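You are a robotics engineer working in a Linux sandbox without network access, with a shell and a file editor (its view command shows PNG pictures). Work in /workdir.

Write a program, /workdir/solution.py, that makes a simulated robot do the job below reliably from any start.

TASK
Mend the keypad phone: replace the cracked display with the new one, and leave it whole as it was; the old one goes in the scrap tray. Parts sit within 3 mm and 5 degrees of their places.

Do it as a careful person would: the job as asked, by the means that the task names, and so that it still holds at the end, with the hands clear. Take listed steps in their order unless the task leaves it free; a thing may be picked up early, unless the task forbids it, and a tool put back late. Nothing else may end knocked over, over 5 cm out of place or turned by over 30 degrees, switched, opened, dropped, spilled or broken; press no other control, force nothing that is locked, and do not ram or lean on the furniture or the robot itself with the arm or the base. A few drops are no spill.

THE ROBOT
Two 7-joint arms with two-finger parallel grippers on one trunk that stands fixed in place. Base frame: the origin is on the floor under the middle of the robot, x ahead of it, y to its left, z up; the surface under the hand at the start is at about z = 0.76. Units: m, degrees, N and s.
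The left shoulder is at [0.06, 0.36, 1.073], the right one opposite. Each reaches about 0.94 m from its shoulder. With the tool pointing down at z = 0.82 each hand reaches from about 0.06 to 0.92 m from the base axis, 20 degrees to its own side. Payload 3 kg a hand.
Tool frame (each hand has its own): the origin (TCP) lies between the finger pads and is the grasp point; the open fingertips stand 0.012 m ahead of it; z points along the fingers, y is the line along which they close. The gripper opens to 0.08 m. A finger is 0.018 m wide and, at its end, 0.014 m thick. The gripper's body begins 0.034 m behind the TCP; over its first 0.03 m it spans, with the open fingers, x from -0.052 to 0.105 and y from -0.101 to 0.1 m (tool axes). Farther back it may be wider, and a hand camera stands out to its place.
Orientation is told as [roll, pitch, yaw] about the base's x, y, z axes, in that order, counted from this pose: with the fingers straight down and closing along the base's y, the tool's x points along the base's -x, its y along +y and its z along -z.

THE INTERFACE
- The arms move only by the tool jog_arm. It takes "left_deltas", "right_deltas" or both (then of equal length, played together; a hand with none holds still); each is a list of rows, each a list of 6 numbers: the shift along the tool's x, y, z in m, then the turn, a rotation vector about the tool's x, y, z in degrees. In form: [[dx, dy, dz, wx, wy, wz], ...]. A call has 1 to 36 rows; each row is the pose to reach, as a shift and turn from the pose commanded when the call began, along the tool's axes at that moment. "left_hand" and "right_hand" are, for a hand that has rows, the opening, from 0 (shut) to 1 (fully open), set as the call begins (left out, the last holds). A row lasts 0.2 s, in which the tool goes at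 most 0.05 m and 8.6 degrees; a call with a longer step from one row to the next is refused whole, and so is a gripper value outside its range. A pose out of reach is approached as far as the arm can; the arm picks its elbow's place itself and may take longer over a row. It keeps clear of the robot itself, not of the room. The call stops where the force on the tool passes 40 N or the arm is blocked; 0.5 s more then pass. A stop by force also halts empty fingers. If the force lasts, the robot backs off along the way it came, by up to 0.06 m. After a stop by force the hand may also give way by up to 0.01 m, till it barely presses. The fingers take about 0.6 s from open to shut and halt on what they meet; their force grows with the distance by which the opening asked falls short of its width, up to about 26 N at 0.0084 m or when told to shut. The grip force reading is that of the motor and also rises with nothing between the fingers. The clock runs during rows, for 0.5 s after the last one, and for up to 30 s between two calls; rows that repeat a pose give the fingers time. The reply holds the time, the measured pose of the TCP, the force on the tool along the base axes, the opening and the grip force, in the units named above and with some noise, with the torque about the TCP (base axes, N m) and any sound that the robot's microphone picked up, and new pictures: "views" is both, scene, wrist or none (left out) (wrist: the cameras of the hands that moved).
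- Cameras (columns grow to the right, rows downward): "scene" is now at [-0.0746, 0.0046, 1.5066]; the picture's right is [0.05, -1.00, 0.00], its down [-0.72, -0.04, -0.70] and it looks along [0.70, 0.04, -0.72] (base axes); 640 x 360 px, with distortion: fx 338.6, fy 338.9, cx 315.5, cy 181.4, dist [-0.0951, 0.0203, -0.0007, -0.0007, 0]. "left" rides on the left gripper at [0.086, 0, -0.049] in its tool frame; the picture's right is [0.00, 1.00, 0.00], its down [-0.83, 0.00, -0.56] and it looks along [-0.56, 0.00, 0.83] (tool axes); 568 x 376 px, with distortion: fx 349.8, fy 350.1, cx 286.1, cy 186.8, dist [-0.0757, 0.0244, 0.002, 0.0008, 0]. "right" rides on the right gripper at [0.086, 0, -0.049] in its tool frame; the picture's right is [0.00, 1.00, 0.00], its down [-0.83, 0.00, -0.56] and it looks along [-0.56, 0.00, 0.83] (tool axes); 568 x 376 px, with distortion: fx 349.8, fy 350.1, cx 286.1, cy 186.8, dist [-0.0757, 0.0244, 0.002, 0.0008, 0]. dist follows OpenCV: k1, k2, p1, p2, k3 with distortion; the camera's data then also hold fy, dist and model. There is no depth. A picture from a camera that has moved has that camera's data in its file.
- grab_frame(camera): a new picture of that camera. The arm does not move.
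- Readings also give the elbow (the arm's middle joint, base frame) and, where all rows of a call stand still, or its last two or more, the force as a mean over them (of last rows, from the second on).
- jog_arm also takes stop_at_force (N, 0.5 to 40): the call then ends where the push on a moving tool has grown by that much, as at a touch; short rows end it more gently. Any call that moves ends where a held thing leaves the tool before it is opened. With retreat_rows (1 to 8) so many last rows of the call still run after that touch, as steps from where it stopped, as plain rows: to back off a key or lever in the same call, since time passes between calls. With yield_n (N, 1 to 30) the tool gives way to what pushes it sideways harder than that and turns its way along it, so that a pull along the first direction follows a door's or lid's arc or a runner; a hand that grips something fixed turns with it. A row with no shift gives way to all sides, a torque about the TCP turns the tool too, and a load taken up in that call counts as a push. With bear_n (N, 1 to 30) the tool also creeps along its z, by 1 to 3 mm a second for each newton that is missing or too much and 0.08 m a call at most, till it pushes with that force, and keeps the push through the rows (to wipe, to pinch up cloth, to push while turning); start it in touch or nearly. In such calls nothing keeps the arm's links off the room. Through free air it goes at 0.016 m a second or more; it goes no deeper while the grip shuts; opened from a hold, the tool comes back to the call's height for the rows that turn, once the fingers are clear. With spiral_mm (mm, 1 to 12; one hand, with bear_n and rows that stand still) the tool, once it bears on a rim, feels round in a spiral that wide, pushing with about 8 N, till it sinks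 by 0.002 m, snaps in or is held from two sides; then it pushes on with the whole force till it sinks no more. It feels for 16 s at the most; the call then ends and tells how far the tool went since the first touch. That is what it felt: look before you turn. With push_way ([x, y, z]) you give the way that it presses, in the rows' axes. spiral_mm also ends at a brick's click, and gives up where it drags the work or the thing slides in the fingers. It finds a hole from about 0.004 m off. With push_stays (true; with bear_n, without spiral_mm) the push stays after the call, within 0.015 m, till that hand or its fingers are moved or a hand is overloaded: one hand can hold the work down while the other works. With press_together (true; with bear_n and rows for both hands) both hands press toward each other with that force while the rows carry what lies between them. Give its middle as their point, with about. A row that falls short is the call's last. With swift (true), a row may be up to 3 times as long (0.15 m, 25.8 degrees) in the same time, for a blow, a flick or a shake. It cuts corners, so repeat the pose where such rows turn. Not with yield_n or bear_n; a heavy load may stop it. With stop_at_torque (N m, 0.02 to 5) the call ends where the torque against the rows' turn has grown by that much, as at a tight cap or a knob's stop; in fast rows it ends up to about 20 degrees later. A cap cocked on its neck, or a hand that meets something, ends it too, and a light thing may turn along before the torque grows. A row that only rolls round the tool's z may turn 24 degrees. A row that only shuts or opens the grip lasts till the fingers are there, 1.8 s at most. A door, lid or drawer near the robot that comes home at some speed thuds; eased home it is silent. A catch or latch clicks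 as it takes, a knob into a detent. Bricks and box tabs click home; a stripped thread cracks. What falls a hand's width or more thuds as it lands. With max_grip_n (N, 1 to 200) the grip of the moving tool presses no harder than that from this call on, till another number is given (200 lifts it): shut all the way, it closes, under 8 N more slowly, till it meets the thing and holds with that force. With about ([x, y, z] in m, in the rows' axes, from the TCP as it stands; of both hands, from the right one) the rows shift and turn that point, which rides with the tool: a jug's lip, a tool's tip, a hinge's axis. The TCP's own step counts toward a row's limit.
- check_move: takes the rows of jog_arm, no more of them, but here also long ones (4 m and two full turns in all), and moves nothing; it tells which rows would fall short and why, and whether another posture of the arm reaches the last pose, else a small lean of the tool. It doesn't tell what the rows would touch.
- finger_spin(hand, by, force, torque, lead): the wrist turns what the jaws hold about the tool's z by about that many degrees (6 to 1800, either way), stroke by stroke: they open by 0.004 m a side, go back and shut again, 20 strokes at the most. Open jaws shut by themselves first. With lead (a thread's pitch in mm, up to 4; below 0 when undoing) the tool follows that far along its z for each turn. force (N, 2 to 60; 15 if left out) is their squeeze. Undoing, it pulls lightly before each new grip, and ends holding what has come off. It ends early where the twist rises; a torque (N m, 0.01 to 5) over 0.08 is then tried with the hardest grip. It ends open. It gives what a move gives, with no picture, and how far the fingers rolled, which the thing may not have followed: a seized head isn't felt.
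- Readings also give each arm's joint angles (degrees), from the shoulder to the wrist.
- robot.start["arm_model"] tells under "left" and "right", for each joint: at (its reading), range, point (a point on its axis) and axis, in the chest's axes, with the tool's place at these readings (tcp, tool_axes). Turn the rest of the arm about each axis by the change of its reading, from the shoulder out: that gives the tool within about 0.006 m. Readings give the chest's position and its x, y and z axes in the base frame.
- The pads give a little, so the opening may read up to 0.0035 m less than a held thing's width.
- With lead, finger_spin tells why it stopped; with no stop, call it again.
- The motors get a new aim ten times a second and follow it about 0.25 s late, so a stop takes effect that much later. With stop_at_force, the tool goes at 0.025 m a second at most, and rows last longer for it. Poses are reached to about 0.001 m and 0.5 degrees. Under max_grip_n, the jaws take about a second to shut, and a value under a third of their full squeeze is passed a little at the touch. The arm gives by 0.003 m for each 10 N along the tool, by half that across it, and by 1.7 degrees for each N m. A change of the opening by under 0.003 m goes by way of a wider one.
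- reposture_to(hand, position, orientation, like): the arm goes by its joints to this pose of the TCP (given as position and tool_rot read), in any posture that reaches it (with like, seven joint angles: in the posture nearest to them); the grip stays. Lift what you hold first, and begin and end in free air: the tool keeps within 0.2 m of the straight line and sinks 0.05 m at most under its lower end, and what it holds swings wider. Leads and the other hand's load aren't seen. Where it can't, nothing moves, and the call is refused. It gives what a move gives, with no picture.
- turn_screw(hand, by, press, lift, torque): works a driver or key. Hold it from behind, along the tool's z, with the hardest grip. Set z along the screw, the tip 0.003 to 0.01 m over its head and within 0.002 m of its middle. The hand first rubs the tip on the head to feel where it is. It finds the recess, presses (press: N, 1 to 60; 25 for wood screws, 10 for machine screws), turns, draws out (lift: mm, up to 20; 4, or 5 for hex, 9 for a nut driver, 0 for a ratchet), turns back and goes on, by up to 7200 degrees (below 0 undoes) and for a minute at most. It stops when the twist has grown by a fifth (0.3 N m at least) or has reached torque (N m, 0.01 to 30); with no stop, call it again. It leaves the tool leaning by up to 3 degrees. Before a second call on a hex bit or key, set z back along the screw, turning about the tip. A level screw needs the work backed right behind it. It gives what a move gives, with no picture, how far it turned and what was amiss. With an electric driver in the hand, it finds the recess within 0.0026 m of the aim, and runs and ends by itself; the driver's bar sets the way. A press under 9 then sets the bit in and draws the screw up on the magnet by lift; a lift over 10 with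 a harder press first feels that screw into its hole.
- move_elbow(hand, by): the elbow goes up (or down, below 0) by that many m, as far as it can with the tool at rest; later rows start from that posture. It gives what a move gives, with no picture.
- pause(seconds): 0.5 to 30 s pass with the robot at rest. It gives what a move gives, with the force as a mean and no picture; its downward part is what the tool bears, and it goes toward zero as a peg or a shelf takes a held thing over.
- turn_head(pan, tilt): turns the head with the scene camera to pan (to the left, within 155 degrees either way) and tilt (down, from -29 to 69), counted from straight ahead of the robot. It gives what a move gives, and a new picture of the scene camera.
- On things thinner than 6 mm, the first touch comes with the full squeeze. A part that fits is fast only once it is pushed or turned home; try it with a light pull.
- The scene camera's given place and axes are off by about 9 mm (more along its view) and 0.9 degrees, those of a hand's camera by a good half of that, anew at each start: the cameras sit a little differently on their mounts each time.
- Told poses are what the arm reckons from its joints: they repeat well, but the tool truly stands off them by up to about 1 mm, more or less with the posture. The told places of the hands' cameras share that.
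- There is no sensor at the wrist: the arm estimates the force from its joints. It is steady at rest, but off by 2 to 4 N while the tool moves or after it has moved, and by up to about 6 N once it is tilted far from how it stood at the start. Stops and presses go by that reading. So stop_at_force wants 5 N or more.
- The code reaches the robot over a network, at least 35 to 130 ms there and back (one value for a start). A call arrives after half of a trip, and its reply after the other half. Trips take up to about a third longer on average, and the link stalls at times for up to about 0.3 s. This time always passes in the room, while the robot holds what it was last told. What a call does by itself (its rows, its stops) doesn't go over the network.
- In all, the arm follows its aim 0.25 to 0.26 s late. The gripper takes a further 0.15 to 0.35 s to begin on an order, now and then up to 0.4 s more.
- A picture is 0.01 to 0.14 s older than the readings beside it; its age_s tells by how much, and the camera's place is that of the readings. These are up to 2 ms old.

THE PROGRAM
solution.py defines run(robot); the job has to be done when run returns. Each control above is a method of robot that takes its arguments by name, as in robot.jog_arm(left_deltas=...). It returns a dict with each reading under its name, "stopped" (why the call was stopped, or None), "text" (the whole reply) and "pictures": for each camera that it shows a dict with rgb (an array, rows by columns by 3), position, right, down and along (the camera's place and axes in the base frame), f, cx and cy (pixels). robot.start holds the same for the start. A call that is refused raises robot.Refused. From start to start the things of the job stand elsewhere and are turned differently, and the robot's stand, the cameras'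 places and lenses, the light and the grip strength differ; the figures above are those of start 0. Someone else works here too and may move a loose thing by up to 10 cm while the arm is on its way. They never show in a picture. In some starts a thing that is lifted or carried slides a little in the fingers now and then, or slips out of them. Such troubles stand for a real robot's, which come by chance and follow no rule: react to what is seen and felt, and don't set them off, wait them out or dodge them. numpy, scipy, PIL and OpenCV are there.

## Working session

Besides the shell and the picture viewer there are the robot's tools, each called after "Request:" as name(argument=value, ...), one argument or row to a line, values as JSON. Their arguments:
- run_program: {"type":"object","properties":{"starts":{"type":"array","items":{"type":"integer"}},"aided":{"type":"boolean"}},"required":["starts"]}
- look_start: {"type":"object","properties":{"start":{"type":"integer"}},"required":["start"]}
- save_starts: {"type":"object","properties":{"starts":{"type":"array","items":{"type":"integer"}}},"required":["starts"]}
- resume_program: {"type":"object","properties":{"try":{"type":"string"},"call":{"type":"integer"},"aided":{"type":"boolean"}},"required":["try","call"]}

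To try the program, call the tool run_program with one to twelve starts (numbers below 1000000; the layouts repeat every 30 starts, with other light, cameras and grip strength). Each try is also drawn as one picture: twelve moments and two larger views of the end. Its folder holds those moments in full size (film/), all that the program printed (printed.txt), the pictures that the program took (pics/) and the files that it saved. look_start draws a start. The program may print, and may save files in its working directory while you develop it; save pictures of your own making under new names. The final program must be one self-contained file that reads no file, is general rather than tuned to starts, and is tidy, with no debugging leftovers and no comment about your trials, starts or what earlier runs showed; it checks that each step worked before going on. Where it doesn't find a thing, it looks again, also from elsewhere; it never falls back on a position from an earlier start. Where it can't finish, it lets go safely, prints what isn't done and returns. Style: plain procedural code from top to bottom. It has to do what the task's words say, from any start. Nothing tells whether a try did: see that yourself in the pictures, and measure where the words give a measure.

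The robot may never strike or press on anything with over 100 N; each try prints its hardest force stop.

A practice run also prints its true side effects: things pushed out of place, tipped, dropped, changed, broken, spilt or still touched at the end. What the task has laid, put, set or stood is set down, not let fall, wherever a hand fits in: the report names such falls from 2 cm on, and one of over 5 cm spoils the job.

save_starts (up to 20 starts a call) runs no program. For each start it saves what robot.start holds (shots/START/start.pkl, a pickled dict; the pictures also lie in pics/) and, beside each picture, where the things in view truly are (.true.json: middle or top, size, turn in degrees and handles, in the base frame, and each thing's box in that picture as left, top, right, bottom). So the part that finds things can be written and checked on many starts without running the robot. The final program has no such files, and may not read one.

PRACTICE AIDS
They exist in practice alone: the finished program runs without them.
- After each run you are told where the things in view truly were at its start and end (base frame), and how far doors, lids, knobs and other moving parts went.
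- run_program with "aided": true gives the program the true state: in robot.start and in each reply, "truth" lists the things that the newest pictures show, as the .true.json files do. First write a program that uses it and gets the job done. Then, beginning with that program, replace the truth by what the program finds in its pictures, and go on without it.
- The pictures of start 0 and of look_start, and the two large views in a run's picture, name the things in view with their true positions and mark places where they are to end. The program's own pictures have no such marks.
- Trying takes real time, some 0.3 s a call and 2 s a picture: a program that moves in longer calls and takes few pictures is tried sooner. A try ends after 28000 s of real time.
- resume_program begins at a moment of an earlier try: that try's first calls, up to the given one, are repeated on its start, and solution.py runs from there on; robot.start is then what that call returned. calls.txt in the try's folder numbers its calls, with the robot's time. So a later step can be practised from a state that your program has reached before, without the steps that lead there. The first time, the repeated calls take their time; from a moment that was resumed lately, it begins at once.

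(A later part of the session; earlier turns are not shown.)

```bash
cd /workdir && cat dev/job.py
```

```text
# ------------------------------------------------------------------ the parts and the bench

BENCH = 0.76
TRAY_FLOOR = 0.004
LANE = -0.15  # this far before the holder's middle the hand passes the leaflet that stands on its left
TRAVEL = 0.83  # height of the empty tool on its way
CLEARANCE = 0.007  # of a carried part over other things


def part(width, seat, tip, carried=0.014, snaps=False, outward=0.0):
    """width: between the fingers; seat: x and z in the holder; tip: of the fingers over the foot;
    carried: height over bare bench; outward: how far from the phone's end it is lowered."""
    return SimpleNamespace(width=width, seat=pose(seat[0], 0, seat[1]), tip=tip, carried=carried, snaps=snaps,
                           outward=outward)


PARTS = {
    "plain bumper": part(0.059, (-0.062, 0.025), 0.006, snaps=True, outward=-0.0015),
    "torch bumper": part(0.059, (0.0607, 0.025), 0.006, snaps=True, outward=0.0015),
    "front shell": part(0.054, (-0.0006, 0.0294), 0.0018, snaps=True),
    "keypad": part(0.044, (-0.03, 0.0307), 0.002),
    "bezel": part(0.044, (0.0257, 0.032), 0.0008),
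    "cracked display": part(0.04, (0.0253, 0.0307), 0.0021, carried=0.022),
    "new display": part(0.04, (0.0253, 0.0307), 0.0015, carried=0.022),
}
COVERS = ["plain bumper", "torch bumper", "front shell", "keypad", "bezel"]  # from the top down

SHOULDERS = {"left": (0.06, 0.36, 1.073), "right": (0.06, -0.36, 1.073)}
PARKED = {"left": pose(0.45, 0.4, 1.02) @ DOWN, "right": pose(0.45, -0.4, 1.02) @ DOWN}
MOUNT = pose(0.086, 0, -0.049, -34.2, 0, 90)  # a hand's camera in the tool's axes, as designed


class Retry(Exception):
    """A step did not work, and is begun again from what is seen."""


class GiveUp(Exception):
    """The job cannot be finished."""


def level(place):
    return pose(*place[:3, 3], yaw=angles(place)[2])


def in_holder(job, place):
    return inv(job.places["holder"]) @ place


def footprint(name, place, room):
    """Points under a part and the fingers beside it, with some room all round."""
    model = SHAPES[name]
    xs = np.linspace(min(model.low[0], -0.009) - room, max(model.high[0], 0.009) + room, 24)
    return apply(place, grid(xs, span(model.high[1] + 0.016 + room, 0.004), [0]))


def highest_under(job, name, place, room):
    """Height of the highest known thing that a part at this place would lie or hang over."""
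    points, top = footprint(name, level(place), room), job.places["holder"][2, 3]
    for other, other_place in job.places.items():
        if other != name:
            local = apply(inv(level(other_place)), points)[:, :2]
            for solid in SHAPES[other].solids:
                if ((local > solid[:2, 0]) & (local < solid[:2, 1])).all(1).any():
                    top = max(top, apply(other_place, grid(*solid))[:, 2].max())
    return top


def free_spot(job, name, x, y, least_y=-0.2):
    """The place on bare bench, with room for the fingers, that is nearest to x, y from the holder."""
    model, holder = SHAPES[name], job.places["holder"]
    offsets = grid(span(0.03, 0.01), span(0.5, 0.01))
    for dx, dy in offsets[np.argsort(norm(offsets * (2, 1), axis=1))]:
        low = np.array([x + dx + model.low[0] - 0.004, y + dy - model.high[1] - 0.022])
        high = np.array([x + dx + model.high[0] + 0.004, y + dy + model.high[1] + 0.022])
        if y + dy >= least_y and (low > job.strip[0]).all() and (high < job.strip[1]).all():
            spot = holder @ pose(x + dx, y + dy)
            cluttered = ((job.clutter > low) & (job.clutter < high)).all(1).sum() > 20
            if not cluttered and highest_under(job, name, spot, 0.012) <= holder[2, 3]:
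                return spot
    raise GiveUp(f"there is no room on the bench for the {name}")


# ------------------------------------------------------------------ moving


def measured(job, hand):
    return pose(*job.reply[hand + "_position"], *job.reply[hand + "_tool_rot"]) @ DOWN


def gap(job, hand):
    return job.reply[hand + "_finger_gap"]


def jog(job, hand, poses, opening=None, **options):
    """One call to the arm. Keeps track of the pose it is commanded to, and tells if it got there."""
    start = job.aims[hand]
    if opening is not None:
        options[hand + "_hand"] = float(np.clip(opening / 0.08, 0, 1))
    options[hand + "_deltas"] = [change(start, place).tolist() for place in poses]
    job.reply = job.robot.jog_arm(**options)
    job.sounds += [line for line in job.reply["text"].splitlines() if line.startswith("heard")]
    stopped, now = job.reply["stopped"], measured(job, hand)
    if stopped and "row's line" in stopped:
        line = poses[-1][:3, 3] - start[:3, 3]
        job.aims[hand] = between(start, poses[-1], (now[:3, 3] - start[:3, 3]) @ line / max(line @ line, 1e-9))
    elif stopped or "out of reach" in job.reply["text"]:
        job.aims[hand] = now
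    else:
        job.aims[hand] = poses[-1]
    return not stopped


def move(job, hand, *corners, step=0.04, **options):
    """Moves the tool straight from pose to pose, and tells if it got there without being stopped."""
    poses = [job.aims[hand]]
    for corner in corners:
        start, way = poses[-1], change(poses[-1], corner)
        count = max(1, int(np.ceil(max(norm(way[:3]) / step, norm(way[3:]) / 7.5))))
        poses += [between(start, corner, (k + 1) / count) for k in range(count)]
    return all(jog(job, hand, poses[first:first + 36], **options) for first in range(1, len(poses), 36))


def settle(job, hand, **options):
    """Lets the tool come to rest in free air, and draws the commanded pose toward the measured one."""
    jog(job, hand, [job.aims[hand]] * 2, **options)
    job.aims[hand] = between(job.aims[hand], measured(job, hand), 0.5)


def set_fingers(job, hand, opening):
    jog(job, hand, [job.aims[hand]], opening=opening)


def way(job, start, end, step):
    """Poses from one place to another, by the lane where the straight way could meet the leaflet."""
    first, last = in_holder(job, start)[:2, 3], in_holder(job, end)[:2, 3]
    corners = [first, last]
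    if max(first[1], last[1]) > 0.02 and abs(first[1] - last[1]) > 0.02:
        corners[1:1] = [(min(first[0], LANE), first[1]), (min(last[0], LANE), last[1])]
    corners = apply(job.places["holder"], np.column_stack([corners, np.zeros(len(corners))]))
    lengths = np.r_[0, np.cumsum(norm(np.diff(corners, axis=0), axis=1))]
    poses = []
    for fraction in np.linspace(0, 1, int(lengths[-1] / step) + 2):
        poses.append(between(start, end, fraction))
        poses[-1][:2, 3] = [np.interp(fraction * lengths[-1], lengths, corners[:, axis]) for axis in (0, 1)]
    return poses


def travel(job, hand, goal, **options):
    """Takes the empty hand to a pose, over everything on the bench. The other hand makes way first."""
    other = "right" if hand == "left" else "left"
    if apart(job.aims[other], PARKED[other]) > 0.05 and goal is not PARKED[hand]:
        travel(job, other, PARKED[other])
    poses = way(job, job.aims[hand], goal, 0.04)
    for place in poses:
        place[2, 3] = max(place[2, 3], TRAVEL)
    if not move(job, hand, *poses, goal, step=0.045, **options):
        raise Retry("the arm was stopped on its way")


def reaches(hand, tool):
    """Whether the wrist, which sits behind and beside the tool, is within the arm's length."""
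    wrist = tool[:3, 3] - 0.207 * tool[:3, 2] - SHOULDERS[hand]
    along = wrist @ tool[:3, 2]
    return np.hypot(norm(wrist - along * tool[:3, 2]) - 0.088, along) < 0.714


def grip_pose(name, place, lean):
    """The tool's pose for holding a part, leaning so that the wrist is nearer to the robot."""
    tip = PARTS[name].tip + 0.0063 * abs(np.sin(np.radians(lean)))
    return place @ pose(z=tip, pitch=-lean) @ DOWN @ pose(z=-0.012)


def least_lean(hand, name, *places):
    """The least lean with which a hand reaches a part at all these places, or None."""
    for lean in range(15 if "bumper" in name else 9):
        if all(reaches(hand, grip_pose(name, level(place), lean)) for place in places):
            return lean
    return None


# ------------------------------------------------------------------ looking


def look(job, hand, sought=None):
    """A picture from the hand at rest. The fingers and the known things, but for the one sought, hide others."""
    settle(job, hand, views="wrist")
    tool = measured(job, hand)
    screens = [(place, SHAPES[name].solids) for name, place in job.places.items() if name != sought]
    return make_view(job.reply["pictures"][hand], tool @ job.mounts[hand], screens + [(tool, fingers(gap(job, hand)))])


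def look_at(job, hand, point, distance, sought=None, opening=0.08):
    """A picture of a point on the bench, from as near to this distance as the arm gets."""
    tool = shifted(DOWN, *(point - apply(DOWN @ MOUNT, (0, 0, distance))))
    while not reaches(hand, tool):
        inward = np.subtract(SHOULDERS[hand], tool[:3, 3])[:2]
        tool = shifted(tool, *(0.01 * inward / norm(inward)))
    travel(job, hand, tool, opening=opening)
    return look(job, hand, sought)


def calibrate(job, hand):
    """Finds how a hand's camera sits on its mount, from the fingertips at two openings."""
    pairs = []
    for opening in (0.03, 0.08):
        set_fingers(job, hand, opening)
        view = look(job, hand)
        view.camera, view.screens = MOUNT, []
        pairs.append((view, fingertips(gap(job, hand))))
    shifts = grid(span(0.016, 0.001), span(0.016, 0.001), span(0.03, 0.002)) @ MOUNT[:3, :3].T
    fits = []
    for shift in (shift for view, tips in pairs for shift in likely_places(view, tips, shifts, [pose()], 3, 2)):
        def tool_seen(numbers):
            return MOUNT @ inv(pose(*numbers)) @ inv(MOUNT) @ shift
        numbers, shares = align(lambda numbers: [(view, tips, tool_seen(numbers)) for view, tips in pairs],
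                                (0.005, 0.005, 0.005, 0.5, 0.5, 0.5))
        fits.append((np.mean(shares), inv(tool_seen(numbers)) @ MOUNT))
    share, job.mounts[hand] = max(fits, key=lambda fit: fit[0])
    job.tips[hand] = pairs
    return share > 0.55


def find_holder(job):
    """Finds the holder with the head's camera, then closely with the left hand's, which it helps to calibrate."""
    model = SHAPES["holder"]
    for pan, head_tilt in ((10, 45), (35, 45), (-20, 45), (10, 35), (10, 58)):
        job.reply = job.robot.turn_head(pan=pan, tilt=head_tilt)
        picture = job.reply["pictures"]["scene"]
        view = make_view(picture, told_camera(picture))
        middles = grid(np.arange(0.45, 1, 0.004), np.arange(-0.4, 0.6, 0.004), [BENCH])
        places = likely_places(view, model, middles, [pose(yaw=yaw) for yaw in span(10, 10)], 1, 6)
        share, rough = best_fit(view, model, places, (0.01, 0.01, 0.001, 0.1, 0.1, 2))[0]
        if share < 0.55:
            continue
        job.places["holder"] = rough = pose(*rough[:2, 3], BENCH, yaw=angles(rough)[2])
        view = look_at(job, "left", apply(rough, (-0.04, 0, 0)), 0.3, "holder")
        middles = rough[:3, 3] + grid(span(0.06, 0.002), span(0.06, 0.002), span(0.008, 0.008))
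        places = likely_places(view, model, middles, [pose(yaw=yaw) for yaw in span(12, 4)], 3, 4)
        share, holder = best_fit(view, model, places, (0.005, 0.005, 0.005, 1, 1, 2))[0]
        if share < 0.6:
            continue
        job.places["holder"] = holder = level(holder)
        views = [view, look_at(job, "left", apply(holder, (-0.01, 0, 0.02)), 0.2, "holder")]
        mount = job.mounts["left"]

        def scene(numbers):
            fix, place = pose(*numbers[:6]), holder @ pose(*numbers[6:9], yaw=numbers[9])
            return ([(view, model, view.camera @ inv(fix) @ inv(view.camera) @ place) for view in views]
                    + [(view, tips, MOUNT @ inv(mount @ fix)) for view, tips in job.tips["left"]])
        numbers = align(scene, (0.003, 0.003, 0.003, 1, 1, 1, 0.005, 0.005, 0.005, 1), (8, 6, 4, 3, 2, 2))[0]
        job.mounts["left"] = mount @ pose(*numbers[:6])
        job.places["holder"] = holder @ pose(*numbers[6:9], yaw=numbers[9])
        return
    raise GiveUp("the phone's holder was not found")


def survey(job):
    """Marks where the strip of bench before the holder and the leaflet is not bare wood."""
    holder = job.places["holder"]
    job.strip = np.array([(-0.228, -0.22), (-0.082, 0.52)])
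    cells = grid(np.arange(*job.strip[:, 0], 0.002), np.arange(*job.strip[:, 1], 0.002), [0])
    seen, marked = np.zeros((2, len(cells)), bool)
    for y in (0.32, -0.04):
        view = look_at(job, "left", apply(holder, (-0.12, y, 0)), 0.3)
        steep = np.hypot(*(cv2.Sobel(view.image, cv2.CV_32F, *order, scale=1 / 8) for order in ((1, 0), (0, 1))))
        shown = in_sight(view, holder, cells)
        marked |= shown & (sample(steep.max(2), pixels(view, holder, cells)[:, None])[:, 0] > 9)
        seen |= shown
    job.clutter = cells[marked | ~seen, :2]


def believable(job, view, name, place):
    """Whether a good match can be the thing itself rather than one that is like it."""
    height = place[2, 3] - job.places["holder"][2, 3]
    alike = [other for other in job.places if other != name and other.split()[-1] == name.split()[-1]]
    return (-0.008 < height < 0.06 and all(apart(place, job.places[other]) > 0.009 for other in alike)
            and ("display" not in name or shows_cracks(view, place) == (name == "cracked display")))


def recognise(job, view, name, places, least):
    """The best fit from these poses that is good enough and believable, or None."""
    for share, place in best_fit(view, SHAPES[name], places, (0.004, 0.004, 0.006, 8, 8, 5)):
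        if share > least and believable(job, view, name, place):
            return place
    return None


def find_near(job, view, name, guess, reach=0.012):
    """The pose of a thing that should be about at the guessed one, or None."""
    middles = guess[:3, 3] + grid(span(reach, 0.001), span(reach, 0.001), span(0.004, 0.002))
    turns = [pose(yaw=yaw) @ shifted(guess, *-guess[:3, 3]) for yaw in span(8, 4)]
    place = recognise(job, view, name, [guess] + likely_places(view, SHAPES[name], middles, turns, 3, 3), 0.5)
    if place is not None and tilt(place) < 3:
        place = best_fit(view, SHAPES[name], [level(place)], (0.002, 0.002, 0.002, 0.3, 0.3, 2))[0][1]
    return place


def find_anywhere(job, view, name, guess):
    """The pose of a thing that lies flat anywhere in the picture, or aslant near the guessed place, or None."""
    model, bench, yaw = SHAPES[name], job.places["holder"][2, 3], angles(guess)[2]
    middle = np.r_[guess[:2, 3], bench]
    middles = middle + grid(span(0.26, 0.003), span(0.3, 0.003), [0.004, 0.03][:1 if name == "tray" else 2])
    middles = middles[in_sight(SimpleNamespace(**{**vars(view), "screens": []}), pose(), middles)]
    turns = [pose(yaw=yaw + turn) for turn in span(90 if name == "tray" else 60, 7.5)]
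    place = recognise(job, view, name, likely_places(view, model, middles, turns, 3, 8), 0.68)
    if place is None and name != "tray":
        middles = middle + grid(span(0.075, 0.003), span(0.075, 0.003), (0.01, 0.028))
        turns = [pose(0, 0, 0, roll, pitch, yaw + turn)
                 for roll, pitch, turn in grid(span(36, 18), span(36, 18), span(30, 10))]
        place = recognise(job, view, name, likely_places(view, model, middles, turns, 3, 12), 0.62)
    return place


def search(job, name, guess):
    """Looks for a thing around a place, from one viewpoint after another, and notes where it is."""
    job.places.pop(name, None)
    for dx, dy, distance in ((0, 0, 0.24), (-0.04, 0, 0.3), (0, -0.14, 0.28), (0, 0.14, 0.28), (0.06, 0, 0.22),
                             (-0.1, 0, 0.22), (0, -0.28, 0.28), (0, 0.28, 0.28)):
        point = np.r_[guess[:2, 3] + (dx, dy), BENCH]
        hand = "left" if point[1] > -0.2 else "right"
        place = find_anywhere(job, look_at(job, hand, point, distance), name, guess)
        if place is not None:
            view = look_at(job, "left" if place[1, 3] > -0.2 else "right", place[:3, 3], 0.19)
            place = find_near(job, view, name, place)
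        if place is not None:
            job.places[name] = place
            return
    raise GiveUp(f"the {name} was not found")


# ------------------------------------------------------------------ handling


def check_held(job, hand, name):
    """Makes sure that the part is still between the fingers, else finds where it fell."""
    if gap(job, hand) < PARTS[name].width - 0.012:
        job.places[name] = level(measured(job, hand) @ job.hold)
        job.hold = None
        move(job, hand, shifted(job.aims[hand], z=0.04))
        search(job, name, job.places[name])
        raise Retry("it slipped out of the fingers")


def see_held(job, hand, name):
    """Measures how the part sits between the fingers, where it may slide and turn."""
    view = look(job, hand, name)
    check_held(job, hand, name)
    model, tool = SHAPES[name], measured(job, hand)
    guess = tool @ job.hold
    middles = guess[:3, 3] + grid(span(0.008, 0.001), [0], np.arange(-0.014, 0.005, 0.001)) @ guess[:3, :3].T
    turns = [shifted(guess, *-guess[:3, 3]) @ pose(pitch=pitch) for pitch in span(16, 4)]
    places = [guess] + likely_places(view, model, middles, turns, 2, 3)
    share, place = best_fit(view, model, places, (0.003, 0.001, 0.003, 0.5, 3, 1))[0]
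    if share > 0.4:
        job.hold = inv(tool) @ place
    job.places[name] = tool @ job.hold
    return view


def pick(job, hand, name, lean):
    """Grips a part and lifts it clear, looking at it from above and again just before the fingers close."""
    width = PARTS[name].width
    for _ in range(3):
        guess = job.places[name]
        grip = grip_pose(name, level(guess), lean)
        travel(job, hand, shifted(grip, z=max(0.03, TRAVEL - grip[2, 3])), opening=width + 0.012)
        place = find_near(job, look(job, hand, name), name, guess)
        if place is None:
            search(job, name, guess)
            raise Retry("it was not where it had been")
        job.places[name] = place
        if apart(place, guess) < 0.003:
            break
    grip = grip_pose(name, level(place), lean)
    move(job, hand, shifted(grip, z=0.022), step=0.02)
    move(job, hand, grip, step=0.015, stop_at_force=8)
    place = find_near(job, look(job, hand, name), name, place, 0.005)
    if place is None:
        move(job, hand, shifted(job.aims[hand], z=0.04))
        search(job, name, job.places[name])
        raise Retry("it was moved while the hand came down")
    if name not in job.seats:
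        job.seats[name] = place
    grip = grip_pose(name, level(place), lean)
    if apart(grip, measured(job, hand)) > 0.0006:
        move(job, hand, grip, step=0.003, stop_at_force=8)
    set_fingers(job, hand, 0)
    job.places[name], job.hold = place, inv(measured(job, hand)) @ place
    job.hold[1, 3] = 0
    rise = highest_under(job, name, place, 0.004) + CLEARANCE - place[2, 3]
    move(job, hand, shifted(job.aims[hand], z=0.006), step=0.003)
    move(job, hand, shifted(job.aims[hand], z=max(rise, PARTS[name].carried) - 0.006), step=0.01)
    see_held(job, hand, name)


def carry(job, hand, name, goal):
    """Carries the held part to just over a place, low but clear of all on the way, and looks at it there."""
    poses = way(job, job.aims[hand] @ job.hold, goal, 0.025)
    floor = job.places["holder"][2, 3] + PARTS[name].carried
    heights = np.array([max(highest_under(job, name, place, 0.006) + CLEARANCE, floor) for place in poses])
    for k, place in enumerate(poses):
        place[2, 3] = heights[max(k - 1, 0):k + 2].max()
    arrived = move(job, hand, *(place @ inv(job.hold) for place in poses), step=0.03)
    check_held(job, hand, name)
    if not arrived:
        raise Retry("the arm was stopped on its way")
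    return see_held(job, hand, name)


def lower(job, hand, name, goal, force=5):
    """Lowers the held part till it touches. Gives how far over its goal it then stands, or None if it met nothing."""
    beyond = shifted(goal @ inv(job.hold), z=-0.004)
    touched = not move(job, hand, beyond, step=0.002, stop_at_force=force)
    check_held(job, hand, name)
    return (measured(job, hand) @ job.hold)[2, 3] - goal[2, 3] if touched else None


def release(job, hand, name):
    """Lets go of the part, rises, and sees where it has stayed."""
    guess, job.hold = measured(job, hand) @ job.hold, None
    job.places[name] = guess
    set_fingers(job, hand, PARTS[name].width + 0.009)
    move(job, hand, shifted(job.aims[hand], z=max(0.03, TRAVEL - job.aims[hand][2, 3])), step=0.015)
    view = look(job, hand, name)
    place = find_near(job, view, name, guess, 0.006)
    if place is None:
        search(job, name, guess)
    else:
        job.places[name] = place
    return view


def lay_down(job, hand, name, spot):
    """Sets the held part down on the bench."""
    carry(job, hand, name, spot)
    for force in (5, 8):
        height = lower(job, hand, name, spot, force)
        if height is None or height < 0.003:
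            break
    if height is None:
        see_held(job, hand, name)
        lower(job, hand, name, shifted(spot, z=-0.006))
    release(job, hand, name)


def tray_spot(job):
    """The middle of the tray's floor, turned as little as the tray's sides allow."""
    tray = job.places["tray"]
    return pose(*tray[:2, 3], job.places["holder"][2, 3] + TRAY_FLOOR, yaw=(angles(tray)[2] + 55) % 90 - 55)


def lay_in_tray(job, hand, name):
    """Sets the held part down in the tray, if that is still there."""
    view = carry(job, hand, name, tray_spot(job))
    view.screens = [(job.places[name], SHAPES[name].solids), view.screens[-1]]
    tray = find_near(job, view, "tray", job.places["tray"])
    if tray is None:
        guess = job.places.pop("tray")
        lay_down(job, hand, name, free_spot(job, name, LANE - 0.015, 0))
        search(job, "tray", guess)
        raise Retry("the tray was not where it had been")
    job.places["tray"] = tray
    move(job, hand, shifted(tray_spot(job), z=0.018) @ inv(job.hold))
    if lower(job, hand, name, tray_spot(job)) is None:
        see_held(job, hand, name)
        lower(job, hand, name, shifted(tray_spot(job), z=-0.006))
    view = release(job, hand, name)
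    view.screens = [view.screens[-1]]
    tray = find_near(job, view, "tray", tray)
    if tray is None:
        search(job, "tray", job.places["tray"])


def fit(job, hand, name):
    """Lowers the held part into its seat and presses it home, shifting it a little each time it catches."""
    seat, details = job.seats[name], PARTS[name]
    carry(job, hand, name, seat)
    above = job.places[name][2, 3] - seat[2, 3]
    for dx, dy in ((0, 0), (0, 0), (0, 0.0006), (0, -0.0006), (0.0007, 0), (-0.0007, 0)):
        goal = seat @ pose(dx + details.outward, dy)
        for _ in range(3):
            move(job, hand, shifted(goal, z=above) @ inv(job.hold), step=0.01)
            settle(job, hand)
            if apart(measured(job, hand) @ job.hold, shifted(goal, z=above)) < 0.0005:
                break
        job.sounds.clear()
        height = lower(job, hand, name, goal)
        if height is not None and height < 0.004:
            inward = seat[:3, 0] * -details.outward * (not job.sounds)
            move(job, hand, shifted(job.aims[hand], *inward[:2], -0.003), step=0.001)
            move(job, hand, shifted(job.aims[hand], z=0.0025))
        see_held(job, hand, name)
        off = change(seat, job.places[name])
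        print(f"   {name} offered at {dx}, {dy}: height {height}, off {np.round(off * [1e3, 1e3, 1e3, 1, 1, 1], 1)}", job.sounds)
        if any("snap" in sound for sound in job.sounds) if details.snaps else off[2] < 0.0007:
            release(job, hand, name)
            return
        move(job, hand, shifted(job.aims[hand], z=max(above - off[2], 0.003)), step=0.005)
        see_held(job, hand, name)
    raise Retry("it did not go into its seat")


def is_done(job, name, goal):
    """Whether a part lies at its goal: on the bench clear of the holder, in the tray or in its seat."""
    place = job.places[name]
    if goal == "seat":
        off = change(job.seats[name], place)
        return norm(off[:3]) < 0.002 and norm(off[3:]) < 3
    if goal == "tray":
        return np.abs((inv(job.places["tray"]) @ place)[:2, 3]).max() < 0.025 and tilt(place) < 5
    return apart(place, job.spots[name]) < 0.01 and tilt(place) < 5


def bring(job, name, goal):
    """Takes a part to its goal ("bench", "tray" or "seat"), by way of the bench where one move won't do."""
    for _ in range(10):
        try:
            if job.hold is not None:
                lay_down(job, job.hand, name, job.spots[name])
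            source = job.places[name]
            target = {"bench": job.spots, "seat": job.seats}[goal][name] if goal != "tray" else tray_spot(job)
            hands = ["left"] if goal == "seat" else ["left", "right"]
            direct = [hand for hand in hands if least_lean(hand, name, source, target) is not None]
            if not direct or tilt(source) > 5:
                target = job.spots[name] = free_spot(job, name, *in_holder(job, job.spots[name])[:2, 3])
                hands = [hand for hand in SHOULDERS if least_lean(hand, name, source, target) is not None]
                if not hands:
                    raise GiveUp(f"the {name} is out of reach")
            job.hand = hand = (direct or hands)[0]
            pick(job, hand, name, least_lean(hand, name, source, target))
            if target is job.spots[name]:
                lay_down(job, hand, name, target)
            elif goal == "tray":
                lay_in_tray(job, hand, name)
            else:
                fit(job, hand, name)
            if is_done(job, name, goal):
                return
        except Retry as trouble:
            print(f"{name}: {trouble}")
    raise GiveUp(f"the {name} did not get to its {goal}")


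# ------------------------------------------------------------------ the job


def get_ready(job):
    """Calibrates the hands' cameras, finds everything and chooses where the parts will lie."""
    for hand in PARKED:
        move(job, hand, PARKED[hand])
    for hand in PARKED:
        if not calibrate(job, hand):
            raise GiveUp(f"the {hand} camera does not show its fingertips")
    find_holder(job)
    holder = job.places["holder"]
    for name in COVERS + ["cracked display"]:
        job.places[name] = holder @ PARTS[name].seat
    survey(job)
    search(job, "tray", holder @ pose(-0.1, -0.15))
    search(job, "new display", holder @ pose(-0.05, -0.13))
    seated = dict(job.places)
    job.spots["cracked display"] = job.spots["new display"] = free_spot(job, "new display", LANE - 0.015, -0.01)
    y = in_holder(job, job.spots["new display"])[1, 3]
    for name, x, step in (("bezel", -0.16, 0.08), ("keypad", -0.16, 0.08), ("front shell", -0.155, 0.085),
                          ("torch bumper", -0.145, 0.095), ("plain bumper", -0.195, 0)):
        y = max(y, 0) + step
        job.places[name] = job.spots[name] = free_spot(job, name, x, y, least_y=y)
        y = in_holder(job, job.spots[name])[1, 3]
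    job.places = seated


def run(robot):
    job = SimpleNamespace(robot=robot, reply=robot.start, sounds=[], hand="left", hold=None, aims={}, tips={},
                          mounts={hand: MOUNT for hand in PARKED}, places={}, spots={}, seats={})
    job.aims = {hand: measured(job, hand) for hand in PARKED}
    steps = [(name, "bench") for name in COVERS] + [("cracked display", "tray"), ("new display", "seat")]
    steps += [(name, "seat") for name in reversed(COVERS)]
    try:
        get_ready(job)
        while steps:
            if steps[0][0] == "new display":
                job.seats["new display"] = job.seats["cracked display"]
            bring(job, *steps[0])
            print("done: {} to its {}".format(*steps.pop(0)))
    except (GiveUp, Retry, robot.Refused) as trouble:
        print(f"stopped: {trouble}")
        print("not done: " + ", ".join(f"{name} to its {goal}" for name, goal in steps))
    for hand in PARKED:
        travel(job, hand, PARKED[hand])
```

```bash
cd /workdir && cat dev/tail.py && cat dev/draw.py && ls runs | tail -30
```

```text
# ======== development logging
import pickle, time, traceback, builtins, sys
LOG=[]; CUR={}; TXT=[]; TRUE={}
def dprint(*a):
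    TXT.append(f"[{CUR.get('n',0)} t{CUR.get('t')} p{len(LOG)-1}] "+' '.join(map(str,a)))
print=dprint
def fmt(T): return 'None' if T is None else str(np.round(np.r_[T[:3,3]*1000,angles(T)],1).tolist())
def truepose(name):
    t=TRUE.get({'bezel':'steel bezel','tray':'scrap tray','holder':'front shell'}.get(name,name))
    if not t: return ''
    T=pose(*t['centre'][:2],t['foot_top_z'][0],yaw=t['yaw']+90)@pose(0.004 if name=='bezel' else 0)
    return f"TRUE {np.round(T[:3,3]*1000,0).tolist()} yaw {t['yaw']+90} tilt {t['tilt']}"
class Proxy:
    def __init__(s,r): s._r=r; s.start=r.start; s.Refused=r.Refused; s.note(r.start,'start')
    def note(s,r,what,kw={}):
        CUR['t']=r.get('time_s')
        for t in r.get('truth') or []: TRUE[t['name']]=t
        stack=[f.name for f in traceback.extract_stack() if f.name in FUNCS]
        if r.get('pictures'):
            j=CUR.get('job')
            LOG.append(dict(n=CUR.get('n',0),stack=stack,name=CUR.get('name'),reply={k:v for k,v in r.items() if k not in('text','arm_model')},
                            places=dict(j.places) if j else {},mounts=dict(j.mounts) if j else {},hold=j.hold if j else None,fits=[]))
        st=r.get('stopped') or ''; tx=r.get('text','')
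        extra=[l for l in tx.split('\n') if l.startswith('heard') or 'reach' in l or 'short' in l]
        if (st and 'as much as was asked' not in st) or extra: dprint('   *','/'.join(stack),st[:110],extra)
        h='right' if 'right_deltas' in kw else 'left'
        if h+'_position' in r: CALLS.append(f"{CUR.get('n',0)} t{r['time_s']} {'/'.join(stack)} {h} {r[h+'_position']} {r[h+'_tool_rot']} F{r[h+'_wrist_force']} gap {r[h+'_finger_gap']} {'TOUCH' if 'as much' in st else st[:60]} {extra or ''}")
    def __getattr__(s,k):
        def f(**kw):
            r=getattr(s._r,k)(**kw); CUR['n']=CUR.get('n',0)+1; s.note(r,k,kw); return r
        return f
CALLS=[]
FUNCS={k for k,v in list(globals().items()) if callable(v) and getattr(v,'__module__',None)==run.__module__ and k not in('run','jog','move','settle','look','Proxy','dprint','fmt','truepose')}
def wrap(fname,after):
    g=globals()[fname]
    def w(*a,**k):
        out=g(*a,**k); after(out,*a,**k); return out
    globals()[fname]=w
_jog=jog
def jog(job,*a,**k): CUR['job']=job; return _jog(job,*a,**k)
_bring=bring
def bring(job,name,goal): CUR['name']=name; dprint('=====',name,goal); return _bring(job,name,goal)
def _bf(out,view,model,places,spread):
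    CUR['share']=[round(float(s),2) for s,_ in out[:4]]
    if LOG and out: LOG[-1]['fits'].append(([n for n,m in SHAPES.items() if m is model][0],out[0][0],out[0][1]))
wrap('best_fit',_bf)
wrap('recognise',lambda out,job,view,name,places,least: CUR.update(rec=CUR['share']))
wrap('find_near',lambda out,job,view,name,guess,reach=0: dprint('  near',name,fmt(out),CUR.get('rec'),truepose(name)))
wrap('find_anywhere',lambda out,job,view,name,guess: dprint('  anywhere',name,fmt(out),CUR.get('rec'),truepose(name)))
wrap('see_held',lambda out,job,hand,name: dprint('  held',name,fmt(inv(DOWN)@job.hold),CUR['share'],'at',fmt(job.places[name]),truepose(name)))
wrap('calibrate',lambda out,job,hand: dprint('  mount',hand,fmt(inv(MOUNT)@job.mounts[hand]),out))
wrap('find_holder',lambda out,job: dprint('  holder',fmt(job.places['holder']),truepose('holder'),'mount',fmt(inv(MOUNT)@job.mounts['left'])))
wrap('get_ready',lambda out,job: dprint('  spots',{n:np.round(in_holder(job,s)[:2,3],3).tolist() for n,s in job.spots.items()},len(job.clutter)))
wrap('lower',lambda out,job,hand,name,goal,force=5: dprint('  lower',name,out and round(out*1000,1)))
_run=run
def run(robot):
    t=time.process_time()
    try: _run(Proxy(robot))
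    except Exception: dprint('EXCEPTION',traceback.format_exc())
    j=CUR.get('job')
    for e in LOG:
        for p in e['reply']['pictures'].values(): p['rgb']=cv2.imencode('.png',p['rgb'])[1]
    pickle.dump(dict(log=LOG,clutter=getattr(j,'clutter',None),seats=j.seats,spots=j.spots),open('log2.pkl','wb'))
    open('trace.txt','w').write('\n'.join(TXT)+'\n'); open('moves.txt','w').write('\n'.join(CALLS)+'\n')
    builtins.print('cpu',round(time.process_time()-t),'t',CUR['t'],'done',sum('done: ' in l and 'not done' not in l for l in TXT),[l[-90:] for l in TXT if 'stopped:' in l or 'EXCEPTION' in l])
from vis import *
def draw(view,items,sc=2,crop=None,flip=True,text=''):
    im=cv2.resize(np.clip(view.image,0,255).astype(np.uint8)[...,::-1].copy(),None,fx=sc,fy=sc,interpolation=cv2.INTER_CUBIC)
    for m,T in items:
        idx=facing(view,m,T); idx=idx[in_sight(view,T,m.points[idx])]
        sp,out=edge_pixels(view,m,T,idx); miss,w=nearest_edges(view,m.mixes[idx],sp,out,2)
        for s,e,ww in zip(sp,miss,w):
            p=(s+0.5)*sc-0.5
            cv2.circle(im,tuple(np.round(p*16).astype(int)),16,(0,255,0) if ww>0.3 and abs(e)<1 else (0,255,255) if ww>0.3 else (255,0,255),-1,cv2.LINE_AA,4)
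    if flip: im=np.ascontiguousarray(im[::-1,::-1])
    if crop: im=np.ascontiguousarray(im[int(crop[1]*sc):int(crop[3]*sc),int(crop[0]*sc):int(crop[2]*sc)])
    cv2.putText(im,text,(3,im.shape[0]-6),0,0.5,(0,255,255),1)
    return im
def sheet(ims,cols,out='/workdir/m1.png'):
    h=max(i.shape[0] for i in ims); w=max(i.shape[1] for i in ims)
    W=np.zeros((h*((len(ims)+cols-1)//cols),w*cols,3),np.uint8)
    for i,im in enumerate(ims): W[h*(i//cols):h*(i//cols)+im.shape[0],w*(i%cols):w*(i%cols)+im.shape[1]]=im
    cv2.imwrite(out,W)
def tool_pose(r,h): return pose(*r[h+'_position'],*r[h+'_tool_rot'])@DOWN
NOM=pose(0.086,0,-0.0489,-34.2,0,90)
np.set_printoptions(suppress=True,precision=2,linewidth=200)
002_start1
004_start1
005_start0
006_start0
007_start0
008_start1
009_start0
010_start1
010_start17
010_start2
010_start3
011_start10
011_start11
011_start12
011_start13
011_start4
011_start5
011_start6
011_start7
011_start8
011_start9
012_start0
012_start2
```

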